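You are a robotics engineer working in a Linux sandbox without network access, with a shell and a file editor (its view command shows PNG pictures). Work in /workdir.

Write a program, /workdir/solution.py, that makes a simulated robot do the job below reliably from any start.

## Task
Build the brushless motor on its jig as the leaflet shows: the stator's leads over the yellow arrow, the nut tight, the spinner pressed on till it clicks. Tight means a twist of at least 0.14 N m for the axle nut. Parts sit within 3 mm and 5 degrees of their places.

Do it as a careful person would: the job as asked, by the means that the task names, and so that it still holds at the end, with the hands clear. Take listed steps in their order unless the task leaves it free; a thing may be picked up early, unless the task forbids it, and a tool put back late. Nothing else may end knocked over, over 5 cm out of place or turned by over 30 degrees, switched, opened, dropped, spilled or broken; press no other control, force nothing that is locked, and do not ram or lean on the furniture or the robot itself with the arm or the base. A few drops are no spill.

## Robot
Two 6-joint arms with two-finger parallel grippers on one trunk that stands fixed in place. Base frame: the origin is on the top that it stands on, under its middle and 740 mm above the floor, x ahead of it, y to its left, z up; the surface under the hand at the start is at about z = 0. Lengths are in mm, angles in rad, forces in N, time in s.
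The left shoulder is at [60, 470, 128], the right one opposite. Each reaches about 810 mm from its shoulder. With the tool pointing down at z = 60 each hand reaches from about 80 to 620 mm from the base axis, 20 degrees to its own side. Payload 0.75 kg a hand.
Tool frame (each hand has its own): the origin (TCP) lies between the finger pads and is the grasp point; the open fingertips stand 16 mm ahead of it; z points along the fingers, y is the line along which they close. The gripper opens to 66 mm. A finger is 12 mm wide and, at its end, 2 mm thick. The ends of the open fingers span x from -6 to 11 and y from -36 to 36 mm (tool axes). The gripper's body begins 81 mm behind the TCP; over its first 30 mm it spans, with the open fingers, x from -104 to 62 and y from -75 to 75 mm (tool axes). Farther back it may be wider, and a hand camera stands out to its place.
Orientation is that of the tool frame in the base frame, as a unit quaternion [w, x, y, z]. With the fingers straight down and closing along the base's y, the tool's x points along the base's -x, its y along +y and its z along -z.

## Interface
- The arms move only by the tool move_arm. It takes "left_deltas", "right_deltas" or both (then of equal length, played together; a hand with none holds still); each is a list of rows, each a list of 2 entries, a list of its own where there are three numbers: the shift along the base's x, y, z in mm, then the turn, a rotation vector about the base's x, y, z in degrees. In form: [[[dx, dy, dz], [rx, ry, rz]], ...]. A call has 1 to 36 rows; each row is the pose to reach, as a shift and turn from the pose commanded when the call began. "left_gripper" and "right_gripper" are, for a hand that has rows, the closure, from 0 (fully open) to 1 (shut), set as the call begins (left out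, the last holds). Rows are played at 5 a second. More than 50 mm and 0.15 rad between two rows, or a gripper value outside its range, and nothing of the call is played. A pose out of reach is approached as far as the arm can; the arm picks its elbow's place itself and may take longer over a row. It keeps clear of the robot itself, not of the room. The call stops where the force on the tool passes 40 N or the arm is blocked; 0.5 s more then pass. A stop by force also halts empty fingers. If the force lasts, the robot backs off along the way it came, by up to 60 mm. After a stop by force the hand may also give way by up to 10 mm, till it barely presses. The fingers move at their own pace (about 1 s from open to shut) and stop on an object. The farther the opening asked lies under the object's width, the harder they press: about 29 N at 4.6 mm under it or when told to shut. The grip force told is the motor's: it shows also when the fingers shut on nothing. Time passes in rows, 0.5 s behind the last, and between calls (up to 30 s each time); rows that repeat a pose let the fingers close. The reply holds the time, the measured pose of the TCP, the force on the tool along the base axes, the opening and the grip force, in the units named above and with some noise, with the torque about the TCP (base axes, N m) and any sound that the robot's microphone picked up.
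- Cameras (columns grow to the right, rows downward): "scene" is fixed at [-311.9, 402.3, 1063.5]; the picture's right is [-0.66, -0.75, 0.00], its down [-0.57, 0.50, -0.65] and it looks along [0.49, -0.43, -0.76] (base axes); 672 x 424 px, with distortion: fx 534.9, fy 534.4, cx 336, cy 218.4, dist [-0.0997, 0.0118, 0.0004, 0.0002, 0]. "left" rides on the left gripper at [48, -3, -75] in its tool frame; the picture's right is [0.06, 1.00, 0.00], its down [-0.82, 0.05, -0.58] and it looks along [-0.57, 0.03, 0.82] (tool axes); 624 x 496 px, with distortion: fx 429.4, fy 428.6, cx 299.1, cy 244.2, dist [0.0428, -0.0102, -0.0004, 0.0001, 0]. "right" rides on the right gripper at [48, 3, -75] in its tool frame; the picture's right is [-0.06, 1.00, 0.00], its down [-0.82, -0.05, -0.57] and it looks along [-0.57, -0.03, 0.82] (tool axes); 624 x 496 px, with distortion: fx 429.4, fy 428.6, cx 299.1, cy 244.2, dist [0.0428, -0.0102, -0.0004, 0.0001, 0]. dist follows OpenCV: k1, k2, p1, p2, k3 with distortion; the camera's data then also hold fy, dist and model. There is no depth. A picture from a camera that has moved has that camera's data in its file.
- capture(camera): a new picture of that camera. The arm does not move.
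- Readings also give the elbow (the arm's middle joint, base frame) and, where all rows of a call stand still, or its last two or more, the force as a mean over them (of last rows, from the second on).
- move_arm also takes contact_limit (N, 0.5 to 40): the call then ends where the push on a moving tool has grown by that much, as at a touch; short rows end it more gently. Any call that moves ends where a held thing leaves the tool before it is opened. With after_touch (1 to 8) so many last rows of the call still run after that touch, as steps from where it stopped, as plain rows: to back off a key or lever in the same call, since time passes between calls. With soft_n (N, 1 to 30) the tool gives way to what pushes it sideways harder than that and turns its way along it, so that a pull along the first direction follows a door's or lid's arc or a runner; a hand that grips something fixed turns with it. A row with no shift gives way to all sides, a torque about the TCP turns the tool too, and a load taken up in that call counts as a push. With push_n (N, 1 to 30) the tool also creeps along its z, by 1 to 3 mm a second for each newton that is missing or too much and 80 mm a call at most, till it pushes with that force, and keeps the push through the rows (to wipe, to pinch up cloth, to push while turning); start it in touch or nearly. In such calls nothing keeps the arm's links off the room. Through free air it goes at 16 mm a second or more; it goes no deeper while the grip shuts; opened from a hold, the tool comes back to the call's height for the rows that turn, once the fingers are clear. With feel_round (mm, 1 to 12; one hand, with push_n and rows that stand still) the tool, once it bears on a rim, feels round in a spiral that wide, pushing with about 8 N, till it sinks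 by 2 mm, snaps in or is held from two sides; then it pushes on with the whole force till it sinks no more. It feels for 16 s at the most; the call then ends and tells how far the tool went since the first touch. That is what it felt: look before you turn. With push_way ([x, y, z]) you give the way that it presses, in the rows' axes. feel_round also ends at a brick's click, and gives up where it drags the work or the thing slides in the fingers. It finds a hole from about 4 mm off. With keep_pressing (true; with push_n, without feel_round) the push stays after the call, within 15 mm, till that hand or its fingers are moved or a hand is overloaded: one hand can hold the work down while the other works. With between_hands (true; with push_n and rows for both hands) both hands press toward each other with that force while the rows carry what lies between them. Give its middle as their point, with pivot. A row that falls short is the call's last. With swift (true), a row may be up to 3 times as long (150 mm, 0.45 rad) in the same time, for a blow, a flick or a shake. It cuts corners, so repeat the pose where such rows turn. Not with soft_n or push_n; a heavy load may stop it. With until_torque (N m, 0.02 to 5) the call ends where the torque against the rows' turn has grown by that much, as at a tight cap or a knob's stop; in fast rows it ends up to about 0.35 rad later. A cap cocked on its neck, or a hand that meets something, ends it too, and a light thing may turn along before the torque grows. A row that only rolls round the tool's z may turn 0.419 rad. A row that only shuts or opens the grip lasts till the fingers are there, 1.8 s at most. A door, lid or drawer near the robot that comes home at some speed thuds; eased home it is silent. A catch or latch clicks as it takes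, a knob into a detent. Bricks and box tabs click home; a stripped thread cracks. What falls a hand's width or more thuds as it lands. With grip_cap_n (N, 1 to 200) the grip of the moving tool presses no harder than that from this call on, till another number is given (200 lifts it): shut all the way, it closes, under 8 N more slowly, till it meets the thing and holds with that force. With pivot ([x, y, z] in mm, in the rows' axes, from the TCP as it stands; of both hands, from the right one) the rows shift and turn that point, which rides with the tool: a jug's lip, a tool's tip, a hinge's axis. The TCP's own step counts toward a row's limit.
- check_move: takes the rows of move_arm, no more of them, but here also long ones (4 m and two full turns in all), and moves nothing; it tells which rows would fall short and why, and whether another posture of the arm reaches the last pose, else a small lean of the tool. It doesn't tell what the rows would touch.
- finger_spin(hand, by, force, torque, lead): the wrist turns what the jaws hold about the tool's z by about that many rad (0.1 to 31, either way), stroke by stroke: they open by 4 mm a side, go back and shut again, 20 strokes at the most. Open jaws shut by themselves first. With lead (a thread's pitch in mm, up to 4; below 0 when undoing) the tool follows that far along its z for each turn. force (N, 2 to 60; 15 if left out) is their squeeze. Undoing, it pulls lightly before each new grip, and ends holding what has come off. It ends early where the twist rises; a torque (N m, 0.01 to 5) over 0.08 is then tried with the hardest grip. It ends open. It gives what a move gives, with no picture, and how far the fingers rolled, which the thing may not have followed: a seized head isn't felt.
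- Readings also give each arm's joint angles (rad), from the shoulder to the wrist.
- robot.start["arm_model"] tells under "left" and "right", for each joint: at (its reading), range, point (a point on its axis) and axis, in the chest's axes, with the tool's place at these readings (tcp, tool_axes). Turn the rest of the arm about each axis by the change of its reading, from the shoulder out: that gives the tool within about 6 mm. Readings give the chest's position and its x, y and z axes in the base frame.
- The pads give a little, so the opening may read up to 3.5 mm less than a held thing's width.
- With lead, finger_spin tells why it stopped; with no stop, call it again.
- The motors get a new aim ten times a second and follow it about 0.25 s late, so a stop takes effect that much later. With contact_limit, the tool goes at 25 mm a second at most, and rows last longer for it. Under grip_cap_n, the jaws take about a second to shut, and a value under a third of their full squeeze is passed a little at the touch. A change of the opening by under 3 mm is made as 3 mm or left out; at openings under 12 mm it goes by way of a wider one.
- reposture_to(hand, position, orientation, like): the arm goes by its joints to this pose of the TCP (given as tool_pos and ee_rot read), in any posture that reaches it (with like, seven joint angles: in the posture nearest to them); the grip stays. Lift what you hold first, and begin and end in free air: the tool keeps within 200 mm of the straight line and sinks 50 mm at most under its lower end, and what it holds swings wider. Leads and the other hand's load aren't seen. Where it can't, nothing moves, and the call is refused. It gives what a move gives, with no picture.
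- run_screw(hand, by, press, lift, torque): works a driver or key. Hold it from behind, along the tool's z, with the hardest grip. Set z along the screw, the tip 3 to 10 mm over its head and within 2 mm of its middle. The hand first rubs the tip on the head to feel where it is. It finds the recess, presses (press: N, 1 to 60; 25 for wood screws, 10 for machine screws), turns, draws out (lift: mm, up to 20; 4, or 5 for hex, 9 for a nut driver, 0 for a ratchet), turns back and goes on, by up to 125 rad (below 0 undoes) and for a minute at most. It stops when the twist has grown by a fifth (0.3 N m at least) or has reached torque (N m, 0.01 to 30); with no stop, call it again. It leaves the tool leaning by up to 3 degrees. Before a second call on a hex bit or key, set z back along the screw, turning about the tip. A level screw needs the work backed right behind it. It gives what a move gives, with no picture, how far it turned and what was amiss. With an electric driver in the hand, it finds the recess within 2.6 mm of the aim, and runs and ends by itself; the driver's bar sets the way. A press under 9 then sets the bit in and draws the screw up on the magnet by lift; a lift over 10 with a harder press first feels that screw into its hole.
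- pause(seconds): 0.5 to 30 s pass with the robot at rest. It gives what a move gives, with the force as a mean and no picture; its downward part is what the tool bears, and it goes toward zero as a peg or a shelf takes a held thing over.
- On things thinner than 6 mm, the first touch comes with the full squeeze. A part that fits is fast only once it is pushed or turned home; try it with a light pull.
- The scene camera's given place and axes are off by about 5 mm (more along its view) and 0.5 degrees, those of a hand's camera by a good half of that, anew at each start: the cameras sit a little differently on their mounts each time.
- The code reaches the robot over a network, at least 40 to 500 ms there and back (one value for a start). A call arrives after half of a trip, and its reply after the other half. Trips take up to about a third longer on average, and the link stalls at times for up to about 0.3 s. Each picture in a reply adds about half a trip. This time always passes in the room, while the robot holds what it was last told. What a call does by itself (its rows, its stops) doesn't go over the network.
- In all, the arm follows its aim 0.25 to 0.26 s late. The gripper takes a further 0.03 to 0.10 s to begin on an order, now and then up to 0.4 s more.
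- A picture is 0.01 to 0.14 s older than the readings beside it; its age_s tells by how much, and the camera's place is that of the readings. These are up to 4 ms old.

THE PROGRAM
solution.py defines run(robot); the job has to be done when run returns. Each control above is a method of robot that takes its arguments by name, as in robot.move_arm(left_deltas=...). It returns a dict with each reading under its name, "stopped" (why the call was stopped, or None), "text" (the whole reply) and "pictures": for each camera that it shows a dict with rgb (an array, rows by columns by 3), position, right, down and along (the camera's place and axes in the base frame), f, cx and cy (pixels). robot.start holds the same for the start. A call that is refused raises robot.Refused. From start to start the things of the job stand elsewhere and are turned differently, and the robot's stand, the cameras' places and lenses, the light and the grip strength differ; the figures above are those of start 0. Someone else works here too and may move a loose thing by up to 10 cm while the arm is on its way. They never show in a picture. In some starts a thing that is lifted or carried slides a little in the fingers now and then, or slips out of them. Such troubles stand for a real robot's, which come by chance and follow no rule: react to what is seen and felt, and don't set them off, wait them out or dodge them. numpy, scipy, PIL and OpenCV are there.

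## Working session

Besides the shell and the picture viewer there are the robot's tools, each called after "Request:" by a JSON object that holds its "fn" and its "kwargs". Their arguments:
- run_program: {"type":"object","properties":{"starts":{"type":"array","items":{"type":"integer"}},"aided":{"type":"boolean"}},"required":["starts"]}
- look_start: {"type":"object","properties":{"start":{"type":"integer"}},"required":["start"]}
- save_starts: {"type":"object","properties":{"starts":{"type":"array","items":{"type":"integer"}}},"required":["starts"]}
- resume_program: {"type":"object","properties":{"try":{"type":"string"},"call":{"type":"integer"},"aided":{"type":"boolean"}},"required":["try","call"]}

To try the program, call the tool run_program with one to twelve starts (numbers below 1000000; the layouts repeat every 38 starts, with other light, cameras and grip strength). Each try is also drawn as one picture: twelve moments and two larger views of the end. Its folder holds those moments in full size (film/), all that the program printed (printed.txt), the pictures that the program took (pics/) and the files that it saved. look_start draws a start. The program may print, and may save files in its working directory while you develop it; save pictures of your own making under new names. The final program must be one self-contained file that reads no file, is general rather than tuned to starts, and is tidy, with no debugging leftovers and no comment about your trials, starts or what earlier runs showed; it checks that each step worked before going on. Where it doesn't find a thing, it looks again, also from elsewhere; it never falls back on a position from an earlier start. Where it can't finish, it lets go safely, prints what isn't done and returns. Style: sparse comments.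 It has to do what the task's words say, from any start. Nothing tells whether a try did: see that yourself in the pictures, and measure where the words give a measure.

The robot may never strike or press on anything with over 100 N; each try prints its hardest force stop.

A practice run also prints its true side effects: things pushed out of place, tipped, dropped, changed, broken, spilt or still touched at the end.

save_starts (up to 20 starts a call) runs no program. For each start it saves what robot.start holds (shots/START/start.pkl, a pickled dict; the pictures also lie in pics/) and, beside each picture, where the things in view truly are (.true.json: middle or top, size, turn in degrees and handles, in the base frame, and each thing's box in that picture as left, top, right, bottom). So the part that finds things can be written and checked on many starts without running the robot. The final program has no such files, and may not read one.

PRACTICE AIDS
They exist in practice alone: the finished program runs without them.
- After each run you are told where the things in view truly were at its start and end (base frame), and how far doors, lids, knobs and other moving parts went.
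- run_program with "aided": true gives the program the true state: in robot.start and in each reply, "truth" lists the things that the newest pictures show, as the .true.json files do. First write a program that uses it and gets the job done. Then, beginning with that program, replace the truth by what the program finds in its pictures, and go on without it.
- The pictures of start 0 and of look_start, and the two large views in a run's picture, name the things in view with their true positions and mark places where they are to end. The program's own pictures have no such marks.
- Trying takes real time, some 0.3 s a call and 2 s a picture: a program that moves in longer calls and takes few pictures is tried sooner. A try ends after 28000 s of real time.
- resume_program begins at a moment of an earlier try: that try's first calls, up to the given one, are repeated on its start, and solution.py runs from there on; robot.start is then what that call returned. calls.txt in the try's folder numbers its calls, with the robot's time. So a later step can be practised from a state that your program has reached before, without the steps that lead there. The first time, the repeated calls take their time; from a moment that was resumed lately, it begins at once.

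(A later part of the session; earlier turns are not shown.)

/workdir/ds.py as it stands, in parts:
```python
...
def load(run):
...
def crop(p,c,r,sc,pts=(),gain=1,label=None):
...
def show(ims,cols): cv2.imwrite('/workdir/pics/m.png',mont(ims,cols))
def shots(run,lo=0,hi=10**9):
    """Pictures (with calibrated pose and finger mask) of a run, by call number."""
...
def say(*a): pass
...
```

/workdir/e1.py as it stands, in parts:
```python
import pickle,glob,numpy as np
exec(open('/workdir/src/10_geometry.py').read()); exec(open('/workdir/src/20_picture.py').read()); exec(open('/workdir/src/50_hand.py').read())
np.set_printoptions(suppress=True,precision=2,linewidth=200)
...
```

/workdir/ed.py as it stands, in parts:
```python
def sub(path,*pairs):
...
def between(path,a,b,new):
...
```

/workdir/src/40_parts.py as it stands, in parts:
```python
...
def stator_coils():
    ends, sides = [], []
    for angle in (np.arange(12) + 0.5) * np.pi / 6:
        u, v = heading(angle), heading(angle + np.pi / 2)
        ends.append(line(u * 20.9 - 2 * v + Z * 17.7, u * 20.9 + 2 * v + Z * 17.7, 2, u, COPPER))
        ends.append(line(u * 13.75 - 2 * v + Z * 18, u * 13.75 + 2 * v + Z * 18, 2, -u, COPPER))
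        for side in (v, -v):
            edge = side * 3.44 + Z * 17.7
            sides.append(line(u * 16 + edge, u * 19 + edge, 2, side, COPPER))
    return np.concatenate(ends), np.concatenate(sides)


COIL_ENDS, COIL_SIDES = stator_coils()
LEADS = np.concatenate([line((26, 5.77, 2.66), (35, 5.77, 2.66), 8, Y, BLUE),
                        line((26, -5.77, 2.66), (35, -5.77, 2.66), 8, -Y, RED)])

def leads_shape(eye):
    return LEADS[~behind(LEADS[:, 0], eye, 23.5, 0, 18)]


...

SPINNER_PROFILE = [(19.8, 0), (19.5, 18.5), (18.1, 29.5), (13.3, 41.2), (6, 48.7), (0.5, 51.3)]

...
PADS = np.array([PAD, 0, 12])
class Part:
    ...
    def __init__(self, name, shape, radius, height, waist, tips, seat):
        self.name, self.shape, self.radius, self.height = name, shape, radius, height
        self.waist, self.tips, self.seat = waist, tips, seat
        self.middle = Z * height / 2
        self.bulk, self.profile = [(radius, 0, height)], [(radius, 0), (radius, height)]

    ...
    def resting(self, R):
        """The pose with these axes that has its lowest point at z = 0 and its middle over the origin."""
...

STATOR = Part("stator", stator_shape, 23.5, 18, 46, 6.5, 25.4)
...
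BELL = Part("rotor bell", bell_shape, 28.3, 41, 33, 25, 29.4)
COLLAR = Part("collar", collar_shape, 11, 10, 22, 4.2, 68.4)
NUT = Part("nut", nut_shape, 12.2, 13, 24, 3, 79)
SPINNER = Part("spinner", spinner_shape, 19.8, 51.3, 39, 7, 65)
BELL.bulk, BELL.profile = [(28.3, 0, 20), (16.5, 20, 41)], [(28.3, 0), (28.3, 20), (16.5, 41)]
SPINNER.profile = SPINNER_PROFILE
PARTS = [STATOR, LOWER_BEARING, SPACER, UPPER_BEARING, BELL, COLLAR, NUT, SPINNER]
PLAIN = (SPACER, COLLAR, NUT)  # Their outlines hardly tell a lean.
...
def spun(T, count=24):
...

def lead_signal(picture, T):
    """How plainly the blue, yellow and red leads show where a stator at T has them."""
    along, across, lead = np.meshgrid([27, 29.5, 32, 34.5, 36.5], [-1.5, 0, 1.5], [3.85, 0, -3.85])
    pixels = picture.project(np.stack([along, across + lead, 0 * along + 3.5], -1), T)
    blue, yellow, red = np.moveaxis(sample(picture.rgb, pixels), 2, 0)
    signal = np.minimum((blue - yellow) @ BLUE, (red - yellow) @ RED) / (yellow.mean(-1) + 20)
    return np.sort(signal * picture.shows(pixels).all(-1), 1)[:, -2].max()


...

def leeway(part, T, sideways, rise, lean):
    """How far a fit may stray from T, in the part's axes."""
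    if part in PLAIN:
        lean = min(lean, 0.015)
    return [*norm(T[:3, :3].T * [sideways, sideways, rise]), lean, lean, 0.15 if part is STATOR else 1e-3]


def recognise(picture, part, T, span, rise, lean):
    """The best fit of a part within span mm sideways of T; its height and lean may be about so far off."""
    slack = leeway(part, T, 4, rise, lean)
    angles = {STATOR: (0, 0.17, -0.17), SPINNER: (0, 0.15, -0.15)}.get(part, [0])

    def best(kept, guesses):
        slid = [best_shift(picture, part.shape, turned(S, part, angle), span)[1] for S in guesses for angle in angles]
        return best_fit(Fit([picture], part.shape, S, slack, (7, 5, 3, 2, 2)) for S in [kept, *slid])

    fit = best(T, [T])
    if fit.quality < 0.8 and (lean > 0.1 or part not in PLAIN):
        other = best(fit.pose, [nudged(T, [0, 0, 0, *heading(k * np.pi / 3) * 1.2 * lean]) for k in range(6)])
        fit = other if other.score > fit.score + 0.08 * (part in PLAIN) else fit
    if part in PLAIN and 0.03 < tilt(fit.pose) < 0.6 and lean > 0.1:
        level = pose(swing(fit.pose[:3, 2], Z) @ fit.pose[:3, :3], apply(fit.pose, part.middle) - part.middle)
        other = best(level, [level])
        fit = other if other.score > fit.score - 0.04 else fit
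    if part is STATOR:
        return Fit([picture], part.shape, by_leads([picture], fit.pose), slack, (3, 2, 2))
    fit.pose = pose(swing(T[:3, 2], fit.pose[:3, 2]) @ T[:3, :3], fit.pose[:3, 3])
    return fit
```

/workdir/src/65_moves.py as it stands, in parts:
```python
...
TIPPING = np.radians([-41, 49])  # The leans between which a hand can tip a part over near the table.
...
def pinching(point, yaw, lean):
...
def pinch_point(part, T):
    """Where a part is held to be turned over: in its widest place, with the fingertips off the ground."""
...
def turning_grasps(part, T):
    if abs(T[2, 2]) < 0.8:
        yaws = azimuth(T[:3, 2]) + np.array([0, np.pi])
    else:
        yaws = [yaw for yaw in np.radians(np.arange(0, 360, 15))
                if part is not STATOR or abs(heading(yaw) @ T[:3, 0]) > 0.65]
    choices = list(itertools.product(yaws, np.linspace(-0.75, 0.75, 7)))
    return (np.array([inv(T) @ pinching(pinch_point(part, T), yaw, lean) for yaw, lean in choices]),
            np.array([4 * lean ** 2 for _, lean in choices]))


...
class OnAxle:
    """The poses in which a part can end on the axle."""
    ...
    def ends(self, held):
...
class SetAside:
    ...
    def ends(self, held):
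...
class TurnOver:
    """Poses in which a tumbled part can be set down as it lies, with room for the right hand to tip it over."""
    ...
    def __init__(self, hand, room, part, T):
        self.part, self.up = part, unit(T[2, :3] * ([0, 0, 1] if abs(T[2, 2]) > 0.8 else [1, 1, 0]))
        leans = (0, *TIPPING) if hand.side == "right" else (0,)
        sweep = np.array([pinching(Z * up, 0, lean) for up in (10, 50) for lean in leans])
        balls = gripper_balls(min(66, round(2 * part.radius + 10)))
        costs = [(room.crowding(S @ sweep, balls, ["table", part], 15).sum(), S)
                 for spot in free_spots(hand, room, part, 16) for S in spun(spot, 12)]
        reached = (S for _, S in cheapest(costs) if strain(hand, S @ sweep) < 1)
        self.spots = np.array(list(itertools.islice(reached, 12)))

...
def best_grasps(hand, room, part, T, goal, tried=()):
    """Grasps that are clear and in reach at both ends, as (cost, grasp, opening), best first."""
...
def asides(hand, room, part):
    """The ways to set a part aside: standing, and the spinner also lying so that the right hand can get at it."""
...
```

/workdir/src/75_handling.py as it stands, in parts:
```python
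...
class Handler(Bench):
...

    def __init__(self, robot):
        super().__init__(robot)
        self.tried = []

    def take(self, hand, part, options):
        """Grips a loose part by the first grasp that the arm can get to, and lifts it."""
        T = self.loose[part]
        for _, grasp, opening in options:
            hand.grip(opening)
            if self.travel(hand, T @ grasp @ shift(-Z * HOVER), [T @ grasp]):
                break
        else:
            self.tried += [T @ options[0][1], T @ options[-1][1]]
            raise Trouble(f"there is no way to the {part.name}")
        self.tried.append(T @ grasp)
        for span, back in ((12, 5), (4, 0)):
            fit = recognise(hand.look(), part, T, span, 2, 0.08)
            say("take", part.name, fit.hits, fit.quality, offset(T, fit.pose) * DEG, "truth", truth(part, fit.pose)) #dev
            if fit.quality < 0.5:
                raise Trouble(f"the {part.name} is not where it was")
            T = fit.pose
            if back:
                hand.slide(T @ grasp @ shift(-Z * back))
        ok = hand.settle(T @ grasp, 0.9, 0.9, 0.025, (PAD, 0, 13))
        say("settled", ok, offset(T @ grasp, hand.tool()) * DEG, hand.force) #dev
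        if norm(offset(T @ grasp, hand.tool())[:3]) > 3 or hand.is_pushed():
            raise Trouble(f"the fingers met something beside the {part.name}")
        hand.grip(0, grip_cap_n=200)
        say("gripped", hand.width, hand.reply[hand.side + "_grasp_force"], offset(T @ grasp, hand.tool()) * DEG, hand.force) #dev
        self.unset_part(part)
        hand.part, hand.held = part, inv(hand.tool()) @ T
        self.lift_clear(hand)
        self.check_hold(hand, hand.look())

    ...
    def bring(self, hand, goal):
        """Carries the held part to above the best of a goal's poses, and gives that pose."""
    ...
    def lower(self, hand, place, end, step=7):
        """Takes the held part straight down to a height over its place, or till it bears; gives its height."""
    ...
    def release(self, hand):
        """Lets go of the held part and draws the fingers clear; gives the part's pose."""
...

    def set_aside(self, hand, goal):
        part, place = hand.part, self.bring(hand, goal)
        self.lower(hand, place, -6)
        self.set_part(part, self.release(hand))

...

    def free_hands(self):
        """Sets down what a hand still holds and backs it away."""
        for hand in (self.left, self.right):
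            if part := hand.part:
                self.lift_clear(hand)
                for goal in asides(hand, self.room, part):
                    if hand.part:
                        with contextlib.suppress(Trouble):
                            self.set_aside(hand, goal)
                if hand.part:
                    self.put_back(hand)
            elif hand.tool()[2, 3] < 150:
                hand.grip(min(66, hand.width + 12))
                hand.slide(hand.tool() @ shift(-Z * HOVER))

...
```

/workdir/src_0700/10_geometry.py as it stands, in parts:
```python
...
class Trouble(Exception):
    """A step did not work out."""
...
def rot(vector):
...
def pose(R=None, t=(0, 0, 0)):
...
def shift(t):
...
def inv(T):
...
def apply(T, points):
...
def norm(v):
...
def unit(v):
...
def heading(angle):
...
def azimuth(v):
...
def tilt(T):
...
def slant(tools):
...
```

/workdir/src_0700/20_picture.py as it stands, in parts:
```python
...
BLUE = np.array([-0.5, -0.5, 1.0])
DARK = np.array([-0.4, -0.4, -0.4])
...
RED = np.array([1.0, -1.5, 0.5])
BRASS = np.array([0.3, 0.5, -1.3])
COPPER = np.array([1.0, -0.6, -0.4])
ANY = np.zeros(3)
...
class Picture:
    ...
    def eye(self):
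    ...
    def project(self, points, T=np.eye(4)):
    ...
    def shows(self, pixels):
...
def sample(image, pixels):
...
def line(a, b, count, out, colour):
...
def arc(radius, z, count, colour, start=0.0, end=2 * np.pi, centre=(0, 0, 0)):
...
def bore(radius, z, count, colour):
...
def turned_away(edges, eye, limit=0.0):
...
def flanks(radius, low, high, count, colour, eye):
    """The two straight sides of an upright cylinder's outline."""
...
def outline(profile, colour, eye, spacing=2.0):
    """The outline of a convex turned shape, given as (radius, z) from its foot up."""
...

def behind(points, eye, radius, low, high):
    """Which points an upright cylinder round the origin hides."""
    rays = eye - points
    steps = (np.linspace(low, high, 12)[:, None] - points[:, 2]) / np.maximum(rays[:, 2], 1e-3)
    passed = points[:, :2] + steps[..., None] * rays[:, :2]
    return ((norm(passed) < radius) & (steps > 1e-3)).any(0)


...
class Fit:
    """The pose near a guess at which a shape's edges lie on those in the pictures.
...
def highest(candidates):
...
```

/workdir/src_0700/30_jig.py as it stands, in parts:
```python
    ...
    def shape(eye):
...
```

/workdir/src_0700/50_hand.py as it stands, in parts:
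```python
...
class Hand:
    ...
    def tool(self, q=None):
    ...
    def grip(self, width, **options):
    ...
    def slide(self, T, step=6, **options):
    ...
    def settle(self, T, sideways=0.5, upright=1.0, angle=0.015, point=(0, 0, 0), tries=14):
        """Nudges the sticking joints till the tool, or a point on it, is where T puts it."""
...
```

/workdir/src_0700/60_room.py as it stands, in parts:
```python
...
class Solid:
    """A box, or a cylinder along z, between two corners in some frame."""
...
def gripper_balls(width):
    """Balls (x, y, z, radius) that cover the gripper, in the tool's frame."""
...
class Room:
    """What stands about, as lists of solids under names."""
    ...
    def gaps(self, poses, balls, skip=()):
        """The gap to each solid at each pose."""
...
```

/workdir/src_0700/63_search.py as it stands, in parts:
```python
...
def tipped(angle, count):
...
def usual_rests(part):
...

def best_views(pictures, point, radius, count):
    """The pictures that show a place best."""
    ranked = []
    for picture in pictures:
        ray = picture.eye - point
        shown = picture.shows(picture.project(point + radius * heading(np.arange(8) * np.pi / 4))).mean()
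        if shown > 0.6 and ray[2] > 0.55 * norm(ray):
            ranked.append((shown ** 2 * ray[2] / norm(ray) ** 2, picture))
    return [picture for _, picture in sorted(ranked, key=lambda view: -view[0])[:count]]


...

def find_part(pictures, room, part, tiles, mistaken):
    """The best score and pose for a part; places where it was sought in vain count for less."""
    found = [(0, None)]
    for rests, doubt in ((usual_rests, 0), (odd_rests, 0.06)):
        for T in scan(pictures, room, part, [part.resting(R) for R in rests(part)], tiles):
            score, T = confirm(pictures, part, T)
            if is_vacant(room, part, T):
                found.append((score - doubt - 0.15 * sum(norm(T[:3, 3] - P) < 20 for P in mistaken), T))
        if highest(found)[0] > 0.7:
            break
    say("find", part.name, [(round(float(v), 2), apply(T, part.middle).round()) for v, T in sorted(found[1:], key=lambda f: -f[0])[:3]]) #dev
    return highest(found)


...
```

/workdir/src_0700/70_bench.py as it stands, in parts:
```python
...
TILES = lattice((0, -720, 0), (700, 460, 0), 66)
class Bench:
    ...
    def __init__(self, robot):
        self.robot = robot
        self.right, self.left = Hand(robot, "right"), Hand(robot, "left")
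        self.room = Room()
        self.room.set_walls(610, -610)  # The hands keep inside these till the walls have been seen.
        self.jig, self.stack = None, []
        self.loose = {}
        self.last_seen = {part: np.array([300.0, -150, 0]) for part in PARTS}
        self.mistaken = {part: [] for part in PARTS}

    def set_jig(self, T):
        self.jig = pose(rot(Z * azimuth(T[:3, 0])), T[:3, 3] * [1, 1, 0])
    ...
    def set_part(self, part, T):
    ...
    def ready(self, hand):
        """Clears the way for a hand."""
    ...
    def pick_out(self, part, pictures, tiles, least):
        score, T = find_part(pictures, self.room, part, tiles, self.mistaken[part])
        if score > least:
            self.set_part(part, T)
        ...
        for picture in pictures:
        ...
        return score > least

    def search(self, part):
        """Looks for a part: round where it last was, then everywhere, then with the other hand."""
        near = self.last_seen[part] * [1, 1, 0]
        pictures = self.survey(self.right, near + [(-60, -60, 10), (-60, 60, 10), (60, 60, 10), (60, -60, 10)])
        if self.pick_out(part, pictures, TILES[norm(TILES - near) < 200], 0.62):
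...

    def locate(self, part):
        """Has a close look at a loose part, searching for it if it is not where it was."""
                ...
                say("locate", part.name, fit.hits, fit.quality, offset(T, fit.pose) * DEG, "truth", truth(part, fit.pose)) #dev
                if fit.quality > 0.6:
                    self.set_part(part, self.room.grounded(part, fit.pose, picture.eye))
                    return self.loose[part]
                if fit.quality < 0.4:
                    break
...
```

View /workdir/pics/m.png

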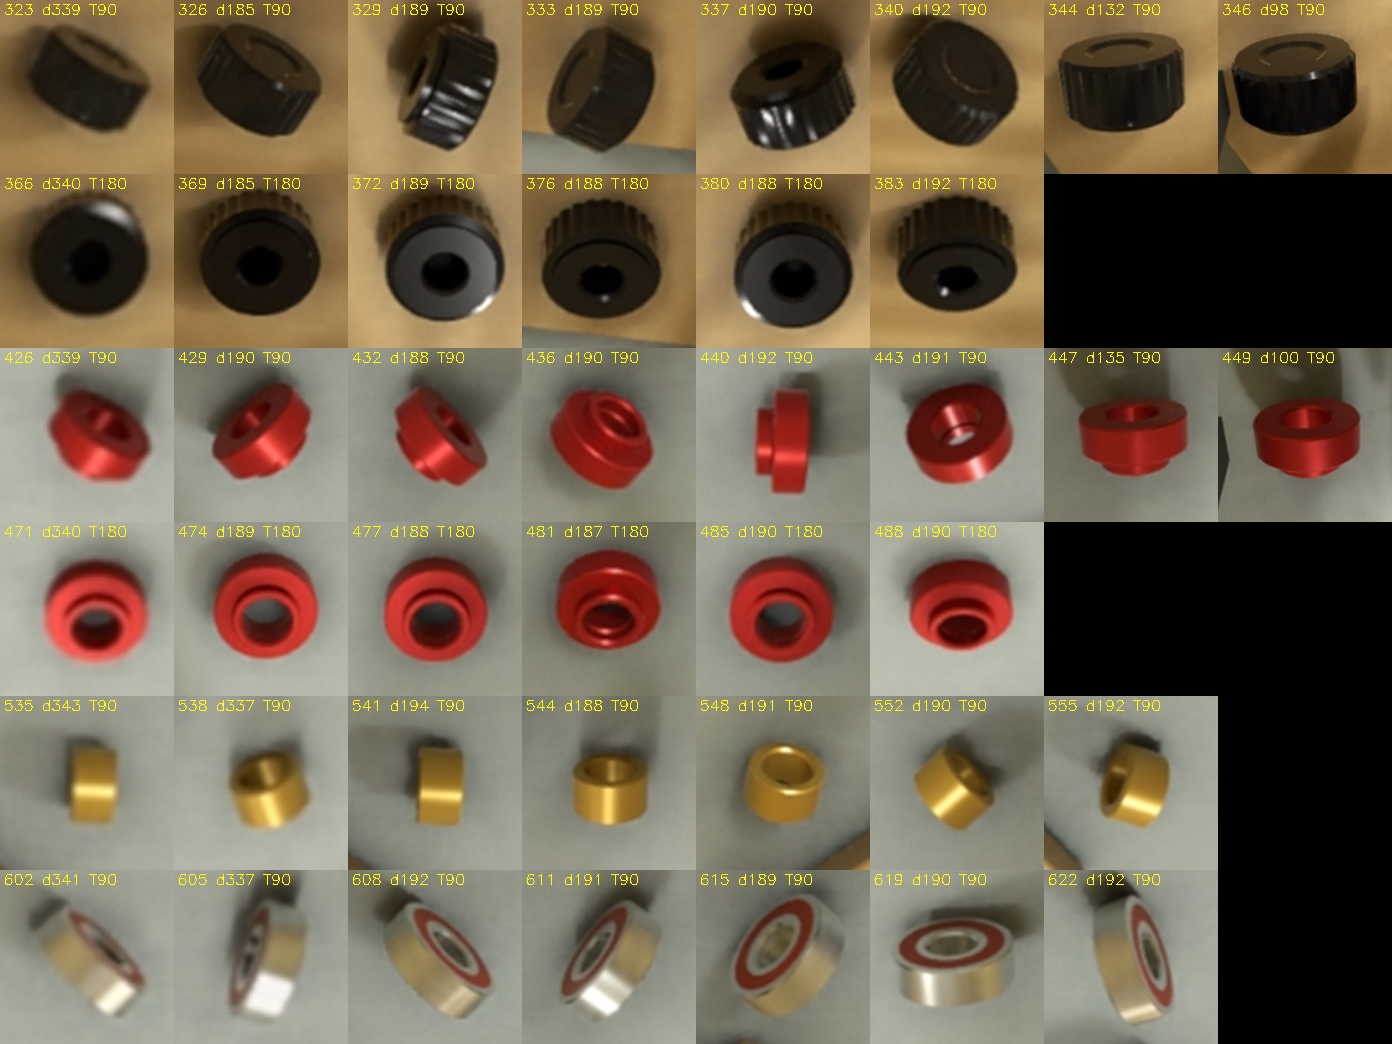

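```bash
cd /workdir && python - <<'E'
from ed import *
sub('20_picture.py','''def behind(points''','''def stepped_outline(drums, colour, eye, spacing=2.0):
    """The outline of two cylinders (radius, low, high) that stand one on the other."""
    edges = []
    for (r, *ends), (radius, low, high) in (drums, drums[::-1]):
        own = outline([(r, z) for z in ends], colour, eye, spacing)
        rays = own[:, 0] + np.linspace(-2, 2, 41)[:, None, None] * radius * unit(eye - own[:, 0])
        edges.append(own[~((norm(rays[..., :2]) < radius) & (low < rays[..., 2]) & (rays[..., 2] < high)).any(0)])
    return np.concatenate(edges)


def behind(points''')
between('40_parts.py','def leads_shape(eye):','SPINNER_PROFILE =','''def either_end(eye, height, face, side=None):
    """The edges of a face, on whichever end shows; from the side, those of an outline too."""
    elevation = unit(eye - Z * height / 2)[2]
    face = face + np.outer([height * (elevation > 0), 0, 0, 0], Z)
    edges = [face[:len(face) * (abs(elevation) > 0.25)]]
    return np.concatenate(edges + ([outline(side, ANY, eye)] if side and abs(elevation) < 0.5 else []))


def stator_shape(eye):
    coils = np.concatenate([COIL_ENDS, turned_away(COIL_SIDES, eye - Z * 18)])
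    leads = LEADS[~behind(LEADS[:, 0], eye, 23.5, 0, 18)] if abs(unit(eye)[2]) > 0.5 else LEADS[:0]
    return np.concatenate([either_end(eye, 17.7, coils, [(23, 2), (23, 16)]), leads])


def bearing_shape(eye):
    return either_end(eye, 8, np.concatenate([arc(11.23, 0, 36, RED), bore(7.48, 0, 24, RED)]), [(13, 0), (13, 8)])


def spacer_shape(eye):
    return np.concatenate([outline([(8, 0), (8, 8.6)], BRASS, eye, 1.5),
                           either_end(eye, 8.6, turned_away(bore(5.2, 0, 20, BRASS), eye))])


def bell_shape(eye):
    if unit(eye - Z * 20)[2] < 0.45:
        band = arc(28.24, 14.5, 60, BLUE)
        band = band[(unit(eye - band[:, 0]) * band[:, 2]).sum(1) > 0.2]
        band[:, 2] = -Z
        return np.concatenate([band, stepped_outline([(28.24, 0, 19.2), (16.47, 19.2, 41)], ANY, eye, 3)])
    ring = arc(28.24, 19.2, 48, BLUE)
    return np.concatenate([ring[~behind(ring[:, 0], eye, 18, 19.2, 41)], bore(8.31, 41, 24, ANY),
                           turned_away(arc(16.47, 41, 36, ANY), eye, 0.05), flanks(16.47, 27, 38, 4, ANY, eye)])


def collar_shape(eye):
    return np.concatenate([stepped_outline([(7, 0, 3.3), (11.02, 3.3, 10)], RED, eye),
                           either_end(eye, 10, turned_away(bore(5.31, 0, 20, RED), eye))])


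def nut_shape(eye):
    edges = outline([(12.03, 0), (12.03, 12.5)], DARK, eye)
    edges[abs(edges[:, 0, 2] - 12.5 * (eye[2] > 6)) < 0.1, 3] = ANY  # The face that shows may glint.
    return edges


''')
sub('40_parts.py','''        ends.append(line(u * 20.9 - 2 * v + Z * 17.7, u * 20.9 + 2 * v + Z * 17.7, 2, u, COPPER))
        ends.append(line(u * 13.75 - 2 * v + Z * 18, u * 13.75 + 2 * v + Z * 18, 2, -u, COPPER))
        for side in (v, -v):
            edge = side * 3.44 + Z * 17.7
            sides.append(line(u * 16 + edge, u * 19 + edge, 2, side, COPPER))
''','''        ends.append(line(u * 20.9 - 2 * v, u * 20.9 + 2 * v, 2, u, COPPER))
        ends.append(line(u * 13.75 - 2 * v + Z * 0.3, u * 13.75 + 2 * v + Z * 0.3, 2, -u, COPPER))
        for side in (v, -v):
            sides.append(line(u * 16 + side * 3.44, u * 19 + side * 3.44, 2, side, COPPER))
''',
'''        self.middle = Z * height / 2
''','''        self.middle, self.lying = Z * height / 2, np.pi / 2
''',
'''SPINNER.profile =''','''BELL.lying = 2.08
SPINNER.profile =''')
between('40_parts.py','def lead_signal(','def leeway(','''def overturned(T, height):
    """A pose turned upside down about a level of its own."""
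    return T @ pose(rot(X * np.pi), Z * 2 * height)


def is_lying(T):
    return abs(T[2, 2]) < 0.75


def lead_signal(picture, T):
    """How plainly the blue, yellow and red leads show where a stator at T has them."""
    along, across, lead = np.meshgrid([27, 29.5, 32, 34.5, 36.5], [-1.5, 0, 1.5], [3.85, 0, -3.85])
    pixels = picture.project(np.stack([along, across + lead, 0 * along + 2.66 + np.sign(T[2, 2])], -1), T)
    blue, yellow, red = np.moveaxis(sample(picture.rgb, pixels), 2, 0)
    signal = np.minimum((blue - yellow) @ BLUE, (red - yellow) @ RED) / (yellow.mean(-1) + 20)
    return np.sort(signal * picture.shows(pixels).all(-1), 1)[:, -2].max()


def by_leads(pictures, T, doubt=0.3):
    """Which of a stator's like poses its leads show; T itself unless another is plainly better."""
    poses = np.concatenate([spun(T, 12), spun(overturned(T, 8.85), 12)])
    signals = np.array([max(lead_signal(picture, S) for picture in pictures) for S in poses])
    return poses[signals.argmax()] if signals.max() > signals[0] + doubt else T


def which_way_up(picture, part, T):
    """The pose of a standing nut or collar, which have much the same outline either way up."""
    up, down = sorted([T, overturned(T, 6.25 if part is NUT else 6.65)], key=tilt)
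    if part is NUT:
        middle, face = (np.median(sample(picture.rgb, picture.project(arc(r, 12.5, 16, ANY)[:, 0], up))) for r in (2, 9))
        return down if middle < 0.6 * face else up
    fits = [Fit([picture], part.shape, S, leeway(part, S, 1, 1, 0), (3, 2, 2)) for S in (up, down)]
    return fits[fits[1].hits > fits[0].hits + 3].pose


''')
sub('40_parts.py','''    if part in PLAIN:
        lean = min(lean, 0.015)
''','''    if part in PLAIN and not is_lying(T):
        lean = 0.015
''',
'''    angles = {STATOR: (0, 0.17, -0.17), SPINNER: (0, 0.15, -0.15)}.get(part, [0])
''','''    angles = (0, 0.16, -0.16) if part in (STATOR, SPINNER) or is_lying(T) else [0]
''')
sub('63_search.py','''def best_views(''','''def tumbled_rests(part):
    if part is SPINNER:
        return []
    ends_alike = part not in (BELL, COLLAR)
    lying = tipped(part.lying, 16)[:8 if ends_alike else 16]
    return [R @ S for R in lying for S in usual_rests(part)] + [rot(X * np.pi)] * (part is BELL)


def best_views(''',
'''def find_part(pictures, room, part, tiles, mistaken):''','''def find_part(pictures, room, part, tiles, mistaken, dropped):''',
'''    for rests, doubt in ((usual_rests, 0), (odd_rests, 0.06)):''','''    for rests, doubt in ((usual_rests, 0), (odd_rests, 0.06), (tumbled_rests, 0.06))[:2 + dropped]:''')
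sub('70_bench.py','''        self.mistaken = {part: [] for part in PARTS}
''','''        self.mistaken = {part: [] for part in PARTS}
        self.handled = set()
''','tiles, self.mistaken[part])','tiles, self.mistaken[part], part in self.handled)',
'''                if fit.quality > 0.6:
                    self.set_part(part, self.room.grounded''','''                if fit.quality > 0.6:
                    if part in (NUT, COLLAR) and part in self.handled and not is_lying(fit.pose):
                        fit.pose = which_way_up(picture, part, fit.pose)
                    self.set_part(part, self.room.grounded''')
sub('65_moves.py','    if abs(T[2, 2]) < 0.8:\n','    if is_lying(T):\n',
'''        self.part, self.up = part, unit(T[2, :3] * ([0, 0, 1] if abs(T[2, 2]) > 0.8 else [1, 1, 0]))
''','''        rest = part.lying if is_lying(T) else np.pi * (tilt(T) > 2)
        self.part, self.up = part, unit(T[2, :3] * [1, 1, 0]) * np.sin(rest) + Z * np.cos(rest)
''')
between('75_handling.py','    def set_aside(self','    def free_hands(self','''    def set_down(self, hand, place):
        room = self.room.gaps(place @ inv(hand.held), gripper_balls(round(hand.width)), [hand.part]).min()
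        self.lower(hand, place, max(-4, 1 - room))

    def set_aside(self, hand, goal):
        part, place = hand.part, self.bring(hand, goal)
        self.set_down(hand, place)
        while isinstance(goal, TurnOver) and hand is self.right and tilt(place) > 0.8:
            rising = place[:3, 2 if is_lying(place) else 0]  # On the way over, a stator's leads have to go up.
            way = 1 if np.cross(rising, Z) @ hand.tool()[:3, 1] < 0 else -1
            place = self.tip_over(hand, place, way * (np.pi / 2 if is_lying(place) else np.pi - part.lying))
        self.set_part(part, self.release(hand))

    def lean_over(self, hand, point, yaw, end):
        start = np.arcsin(hand.tool()[:3, 2] @ heading(yaw))
        for lean in np.linspace(start, end, int(abs(end - start) / 0.55) + 2):
            if not hand.slide(pinching(point, yaw, lean)):
                raise Trouble("there is no room to turn the hand")

    def tip_over(self, hand, place, angle):
        """Grips a part that has just been set down anew from one side and tips it over; gives its new pose."""
        part, hand.part = hand.part, None
        yaw, point, lean = azimuth(hand.tool()[:3, 1]) - np.pi / 2, pinch_point(part, place), TIPPING[int(angle < 0)]
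        hand.grip(min(66, 2 * part.radius + 10))
        self.lean_over(hand, point + Z * 6, yaw, lean)
        hand.settle(pinching(point, yaw, lean), 1.2, 1.2, 0.03, PADS)
        hand.grip(0, grip_cap_n=200)
        say("regrip", hand.width, hand.force) #dev
        hand.part, hand.held = part, inv(hand.tool()) @ place
        self.lean_over(hand, point + Z * (part.radius + 8), yaw, lean + angle)
        spot = shift((place - part.resting(place[:3, :3]))[:3, 3])
        place = spot @ part.resting(rot(heading(yaw - np.pi / 2) * angle) @ place[:3, :3])
        self.set_down(hand, place)
        return place

    def fetch(self, part):
        """Takes a part in the right hand, shifting it first if it lies badly."""
        for shifts in range(6):
            T = self.locate(part)
            options = [] if is_tumbled(part, T) else best_grasps(
                self.right, self.room, part, T, OnAxle(self.jig, part), self.tried)
            say("grasps", [(round(float(c), 1), round(float(np.degrees(slant(T @ g)))), o) for c, g, o in options]) #dev
            cost = options[0][0] - (5 if part is SPINNER else 0) if options else np.inf
            if options and (shifts or cost < 4.5) or not self.shift_part(part, cost - 2):
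                if not options:
                    raise Trouble(f"neither hand can take the {part.name} where it lies")
                return self.take(self.right, part, options)
        raise Trouble(f"the {part.name} cannot be taken")

    def shift_part(self, part, limit):
        """Moves a part to where the right hand can take it well, if that costs less than a limit."""
        T, plans = self.loose[part], []
        for hand, extra in ((self.right, 0), (self.left, 6 if is_tumbled(part, T) else 1.5)):
            goals = [TurnOver(hand, self.room, part, T)] if is_tumbled(part, T) else asides(hand, self.room, part)
            for goal in (goal for goal in goals if len(goal.spots)):
                options = best_grasps(hand, self.room, part, T, goal, self.tried)
                say("shift", hand.side, type(goal).__name__, len(goal.spots), [(round(float(c), 1), round(float(np.degrees(slant(T @ g)))), o) for c, g, o in options]) #dev
                if options and options[0][0] + extra < limit:
                    plans.append((-options[0][0] - extra, hand, goal, options))
        if plans:
            _, hand, goal, options = highest(plans)
            self.ready(hand)
            self.take(hand, part, options)
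            self.set_aside(hand, goal)
            self.ready(self.right)
        return bool(plans)

''')
sub('75_handling.py','''        self.tried.append(T @ grasp)
''','''        self.tried.append(T @ grasp)
        self.handled.add(part)
''')
sub('40_parts.py','''def lead_signal(''','''def is_tumbled(part, T):
    """Whether a part has to be turned before it can go on the axle; the spinner is turned on the way."""
    return part is not SPINNER and (is_lying(T) or T[2, 2] < 0)


def lead_signal(''')
E
cat > h3.py <<'E'
from ds import *
import re,sys
PB={p.name:p for p in PARTS}
# which way up: upright locate pictures of all runs + inverted ones
def stat(p,part,T):
    up,down=sorted([T,overturned(T,6.25 if part is NUT else 6.65)],key=tilt)
    if part is NUT:
        m,f=(np.median(sample(p.rgb,p.project(arc(r,12.5,16,ANY)[:,0],up))) for r in(2,9)); return f'{m:.0f}/{f:.0f}'
    return '/'.join(str(Fit([p],part.shape,S,leeway(part,S,1,1,0),(3,2,2)).hits) for S in(up,down))
out={NUT:[],COLLAR:[]}
for run in sorted(glob.glob('runs/02[23]_*')):
    run=run[5:]
    for l in open(f'runs/{run}/dev.txt'):
        m=re.match(r'\[(\d+)\] locate (nut|collar) (\d+) (\S+).*/(\d+)$',l.strip())
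        if m and float(m[4])>.6:
            n=int(m[1]); P,d=shots(run,n,n); part=PB[m[2]]
            T=[f for f in d['fits'] if f[0]==n and f[3]==int(m[3])][-1][5]
            out[part].append(stat(P[0],part,recognise(P[0],part,T,4,2,.2).pose)+('!' if int(m[5])>90 else ''))
for k,v in out.items(): print(k.name,' '.join(v))
P,d=shots('024_start49')
for tag,name,a,b,T in d['shot']:
    if tag==2 and PB[name] in out:
        part=PB[name]; print('inverted',name,[stat(p,part,recognise(p,part,overturned(T,part.height/2),10,3,.2).pose) for p in P if a<p.n<=b])
E
python h3.py
```

```text
nut 38/36 31/30 34/33 41/37 28/25 31/29 36/35 40/38 43/40 47/43 43/42 46/44 36/35 45/41 1/23! 1/22! 44/42 37/35 51/44 25/24 37/35 44/42 28/27 27/27 40/39
collar 41/35 42/35 42/36 42/35 42/35 43/36 43/36 43/37 43/36 42/35 43/37 43/36 42/36 43/36 41/33
inverted nut ['3/21', '0/19', '1/63', '1/27', '0/41', '1/29']
inverted collar ['46/42', '36/33', '38/36', '38/48', '36/35', '33/49']
```

```bash
cd /workdir && python - <<'E'
import re
s=open('h3.py').read()
a=s.index("    if part is NUT:\n"); b=s.index("out={")
s=s[:a]+'''    m,f=(sample(p.rgb[...,0],p.project(arc(r,part.height-.5*(part is NUT),24,ANY)[:,0],up)) for r in((2,9) if part is NUT else (6.4,9.3))); return f'{np.percentile(m/f,20):.2f}'
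'''+s[b:]
open('h3.py','w').write(s)
E
python h3.py
```

```text
nut 0.95 0.96 0.96 0.97 0.99 1.02 0.96 0.95 0.93 0.95 0.94 0.94 0.93 0.95 0.01! 0.02! 0.96 0.94 0.79 1.00 1.01 0.94 1.00 0.95 0.87
collar 0.93 0.97 0.95 0.94 0.94 0.95 0.96 0.97 0.94 0.95 0.95 0.95 0.94 0.95 0.95
inverted nut ['0.04', '0.00', '0.00', '0.00', '0.00', '0.01']
inverted collar ['0.81', '0.76', '0.70', '0.70', '0.84', '0.51']
```

```bash
cd /workdir && python - <<'E'
from ed import *
between('40_parts.py','def which_way_up(','def leeway(','''def which_way_up(picture, part, T):
    """The pose of a standing nut or collar, whose underside shows by the shade in its bore."""
    level, radii, limit = (6.25, (2, 9), 0.4) if part is NUT else (6.65, (6.4, 9.3), 0.88)
    up, down = sorted([T, overturned(T, level)], key=tilt)
    inner, outer = (sample(picture.rgb, picture.project(arc(r, part.height, 24, ANY)[:, 0], up)) for r in radii)
    return down if np.percentile((inner / (outer + 0.1))[:, 0], 20) < limit else up


''')
sub('70_bench.py','''        self.handled = set()
''','''        self.tried = []  # The grasps tried on the part in work.
        self.dropped = set()
''','part in self.handled)','part in self.dropped)','part in self.handled and','part in self.dropped and',
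'''        near = self.last_seen[part] * [1, 1, 0]
''','''        if self.tried:
            self.dropped.add(part)
        near = self.last_seen[part] * [1, 1, 0]
''')
sub('75_handling.py','''        self.handled.add(part)
''','','''    def __init__(self, robot):
        super().__init__(robot)
        self.tried = []

''','')
E
cat > h4.py <<'E'
from ds import *
import sys,time
NAMES={'stator':'wound stator','lower bearing':'ball bearing','upper bearing':'ball bearing','spacer':'brass spacer','rotor bell':'rotor bell','collar':'axle collar','nut':'axle nut','spinner':'spinner cap'}
PB={p.name:p for p in PARTS}
run=sys.argv[1]; P,d=shots(run); j=[t for t in d['start']['truth'] if t['name']=='motor jig'][0]
st=pickle.load(open(f'runs/{sys.argv[2]}/state_stator.pkl','rb'))['state']['room']
room=Room(); room.tops=st['tops']
def sol(v): o=Solid.__new__(Solid); o.__dict__.update(v[1]); return o
room.solids={k:[sol(x) for x in v] for k,v in st['solids'].items() if isinstance(k,str)}
ims=[]
for tag,name,a,b,T0 in d['shot']:
    if sys.argv[3:] and name[:3] not in sys.argv[3:]: continue
    part=PB[name]; pics=[p for p in P if a<p.n<=b]
    t=min([t for p in pics for t in p.truth if t['name']==NAMES[name]],key=lambda t:norm(apply(T0,part.middle)-t['centre']))
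    c=apply(d['jig0'],np.array(t['centre'])-[*j['centre'][:2],0]); far=[p for p in pics if norm(p.eye-c)>280]
    t0=time.time(); score,T=find_part(far,room,part,TILES[norm(TILES-c*[1,1,0])<200],[],True)
    def err(T): return f"{(apply(T,part.middle+X*11*(part is STATOR))-c).round(1)} T{np.degrees(tilt(T)):.0f}"
    print(name,'truth T',t['tilt'],len(far),'score',round(score,2),T is not None and err(T),f'{time.time()-t0:.0f}s')
    if T is None or norm(apply(T,part.middle)-c)>20: T=T0
    for p in pics:
        f=recognise(p,part,T,10,3,.2)
        if part in(NUT,COLLAR) and not is_lying(f.pose): f.pose=which_way_up(p,part,f.pose)
        print('     ',p.n,f.hits,round(f.quality,2),err(f.pose))
        r=(part.radius+14)*p.focal[0]/norm(c-p.eye); ims.append(cv2.resize(crop(p,p.project(apply(f.pose,part.middle)),r,100/r,[p.project(part.shape(apply(inv(f.pose),p.eye))[:,0],f.pose)],1.5,f'{p.n} {f.quality:.2f}'),(200,200)))
show(ims[:49],7)
E
timeout 550 python h4.py 024_start49 023_start49
```

```text
stator truth T 90 2 score 0.64 [ 14.4   1.3 -13.7] T90 17s
      139 113 0.72 [ 15.9   4.3 -22.5] T90
      142 121 0.78 [ 11.2   3.8 -20.7] T89
      145 105 0.67 [ 0.   1.4 -0. ] T89
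      148 57 0.68 [ 14.9   1.6 -14.5] T90
      151 64 0.76 [ 13.9   0.2 -15.3] T91
      154 69 0.78 [-0.1  1.8 -0.2] T89
stator truth T 180 2 score 0.88 [-1.2  0.8  0.2] T179 3s
      185 87 0.99 [-0.8  1.3 -0.4] T179
      188 91 0.99 [-2.6  1.5 -2. ] T178
      191 87 0.99 [-0.   0.9 -0.5] T180
      194 87 0.99 [-1.2  1.2 -1. ] T178
      197 87 0.99 [-1.   0.7 -0.9] T179
      200 67 0.76 [-0.3  1.6 -0.4] T179
rotor bell truth T 119 2 score 0.82 [-1.1 -0.5 -0.2] T118 14s
      240 110 1.0 [ 0.6 -0.2 -4.9] T119
      243 108 0.94 [-2.2  1.4 -2.7] T118
      246 104 0.94 [-0.3 -0.9 -1.3] T119
      249 108 0.97 [-1.3 -0.6 -0.7] T119
      253 82 0.91 [-0.9 -2.6 -0.7] T119
      257 98 0.96 [-2.4 -0.6 -1. ] T119
      260 86 0.79 [-0.9 -0.8  0.3] T119
nut truth T 90 1 score 0.61 [ 1.3  0.1 -9.3] T90 5s
      323 46 0.94 [ 1.3  0.1 -9.1] T90
      326 39 0.83 [ 1.5 -0.4 -6.3] T91
      329 39 0.8 [-2.9  6.4 -9.7] T95
      333 38 0.81 [-1.3 -5.9 -5.5] T90
      337 37 0.79 [-4.5  1.6 -5.4] T90
      340 38 0.81 [ 4.4 -0.  -4.8] T89
nut truth T 180 1 score 0.63 [-0.8  0.4 -3.2] T0 4s
      366 37 0.95 [-1.   0.4 -3.1] T179
      369 33 0.8 [-1.2 -0.5 -1.9] T179
      372 32 0.82 [-1.8 -1.8  1.6] T166
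      376 37 0.82 [-1.6 -2.5 -3.3] T179
      380 32 0.78 [-2.4 -0.3 -1.5] T180
      383 33 0.73 [ 1.5 -0.2 -3.3] T179
collar truth T 90 1 score 0.57 [-2.7  1.3 -1.1] T83 6s
      426 46 0.84 [-3.3  2.2 -2.8] T84
      429 43 0.81 [ 0.2  1.8 -2.5] T89
      432 40 0.75 [-2.   1.7 -2.7] T89
      436 49 1.0 [-0.3 -0.7 -1.2] T91
      440 41 0.93 [-2.6  0.2 -2.3] T83
      443 46 0.96 [-0.5  1.4 -0.5] T88
collar truth T 180 1 score 0.71 [ -8.7  11.  -19.8] T11 1s
      471 37 0.8 [-3.7  2.8 -2.3] T180
      474 39 0.87 [-0.2  1.2 -1.2] T180
      477 41 0.89 [-1.3  1.2 -1.4] T180
      481 48 1.0 [-0.2 -0.2 -1.1] T180
      485 40 0.89 [-1.8  0.5 -1.4] T180
      488 47 0.92 [-0.3  2.  -0.8] T180
spacer truth T 90 2 score 0.65 [-1.3  0.   1.9] T96 8s
      535 42 0.98 [-0.1  1.   0.1] T101
      538 46 0.9 [-1.6  0.3  0.8] T90
      541 42 0.98 [ 1.   1.4 -1.2] T87
      544 45 0.9 [-0.6  0.7 -0.2] T88
      548 42 0.86 [-0.1  0.2  0.1] T96
      552 45 0.87 [-1.1  0.8 -0.5] T87
      555 47 0.89 [0.  0.6 0.3] T87
lower bearing truth T 90 2 score 0.64 [-61.3 -10.2  -9.9] T3 8s
      602 40 0.87 [-0.4 -0.6 -0.5] T89
      605 69 0.65 [-2.3  3.5 -4.3] T89
      608 96 0.91 [ 0.7  1.9 -2.2] T89
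      611 94 0.89 [-1.2  2.  -2.9] T90
      615 60 1.0 [-0.   0.5 -0.6] T90
      619 88 0.83 [-1.   1.1 -0.9] T90
      622 94 0.89 [ 0.6  3.3 -2. ] T90
```

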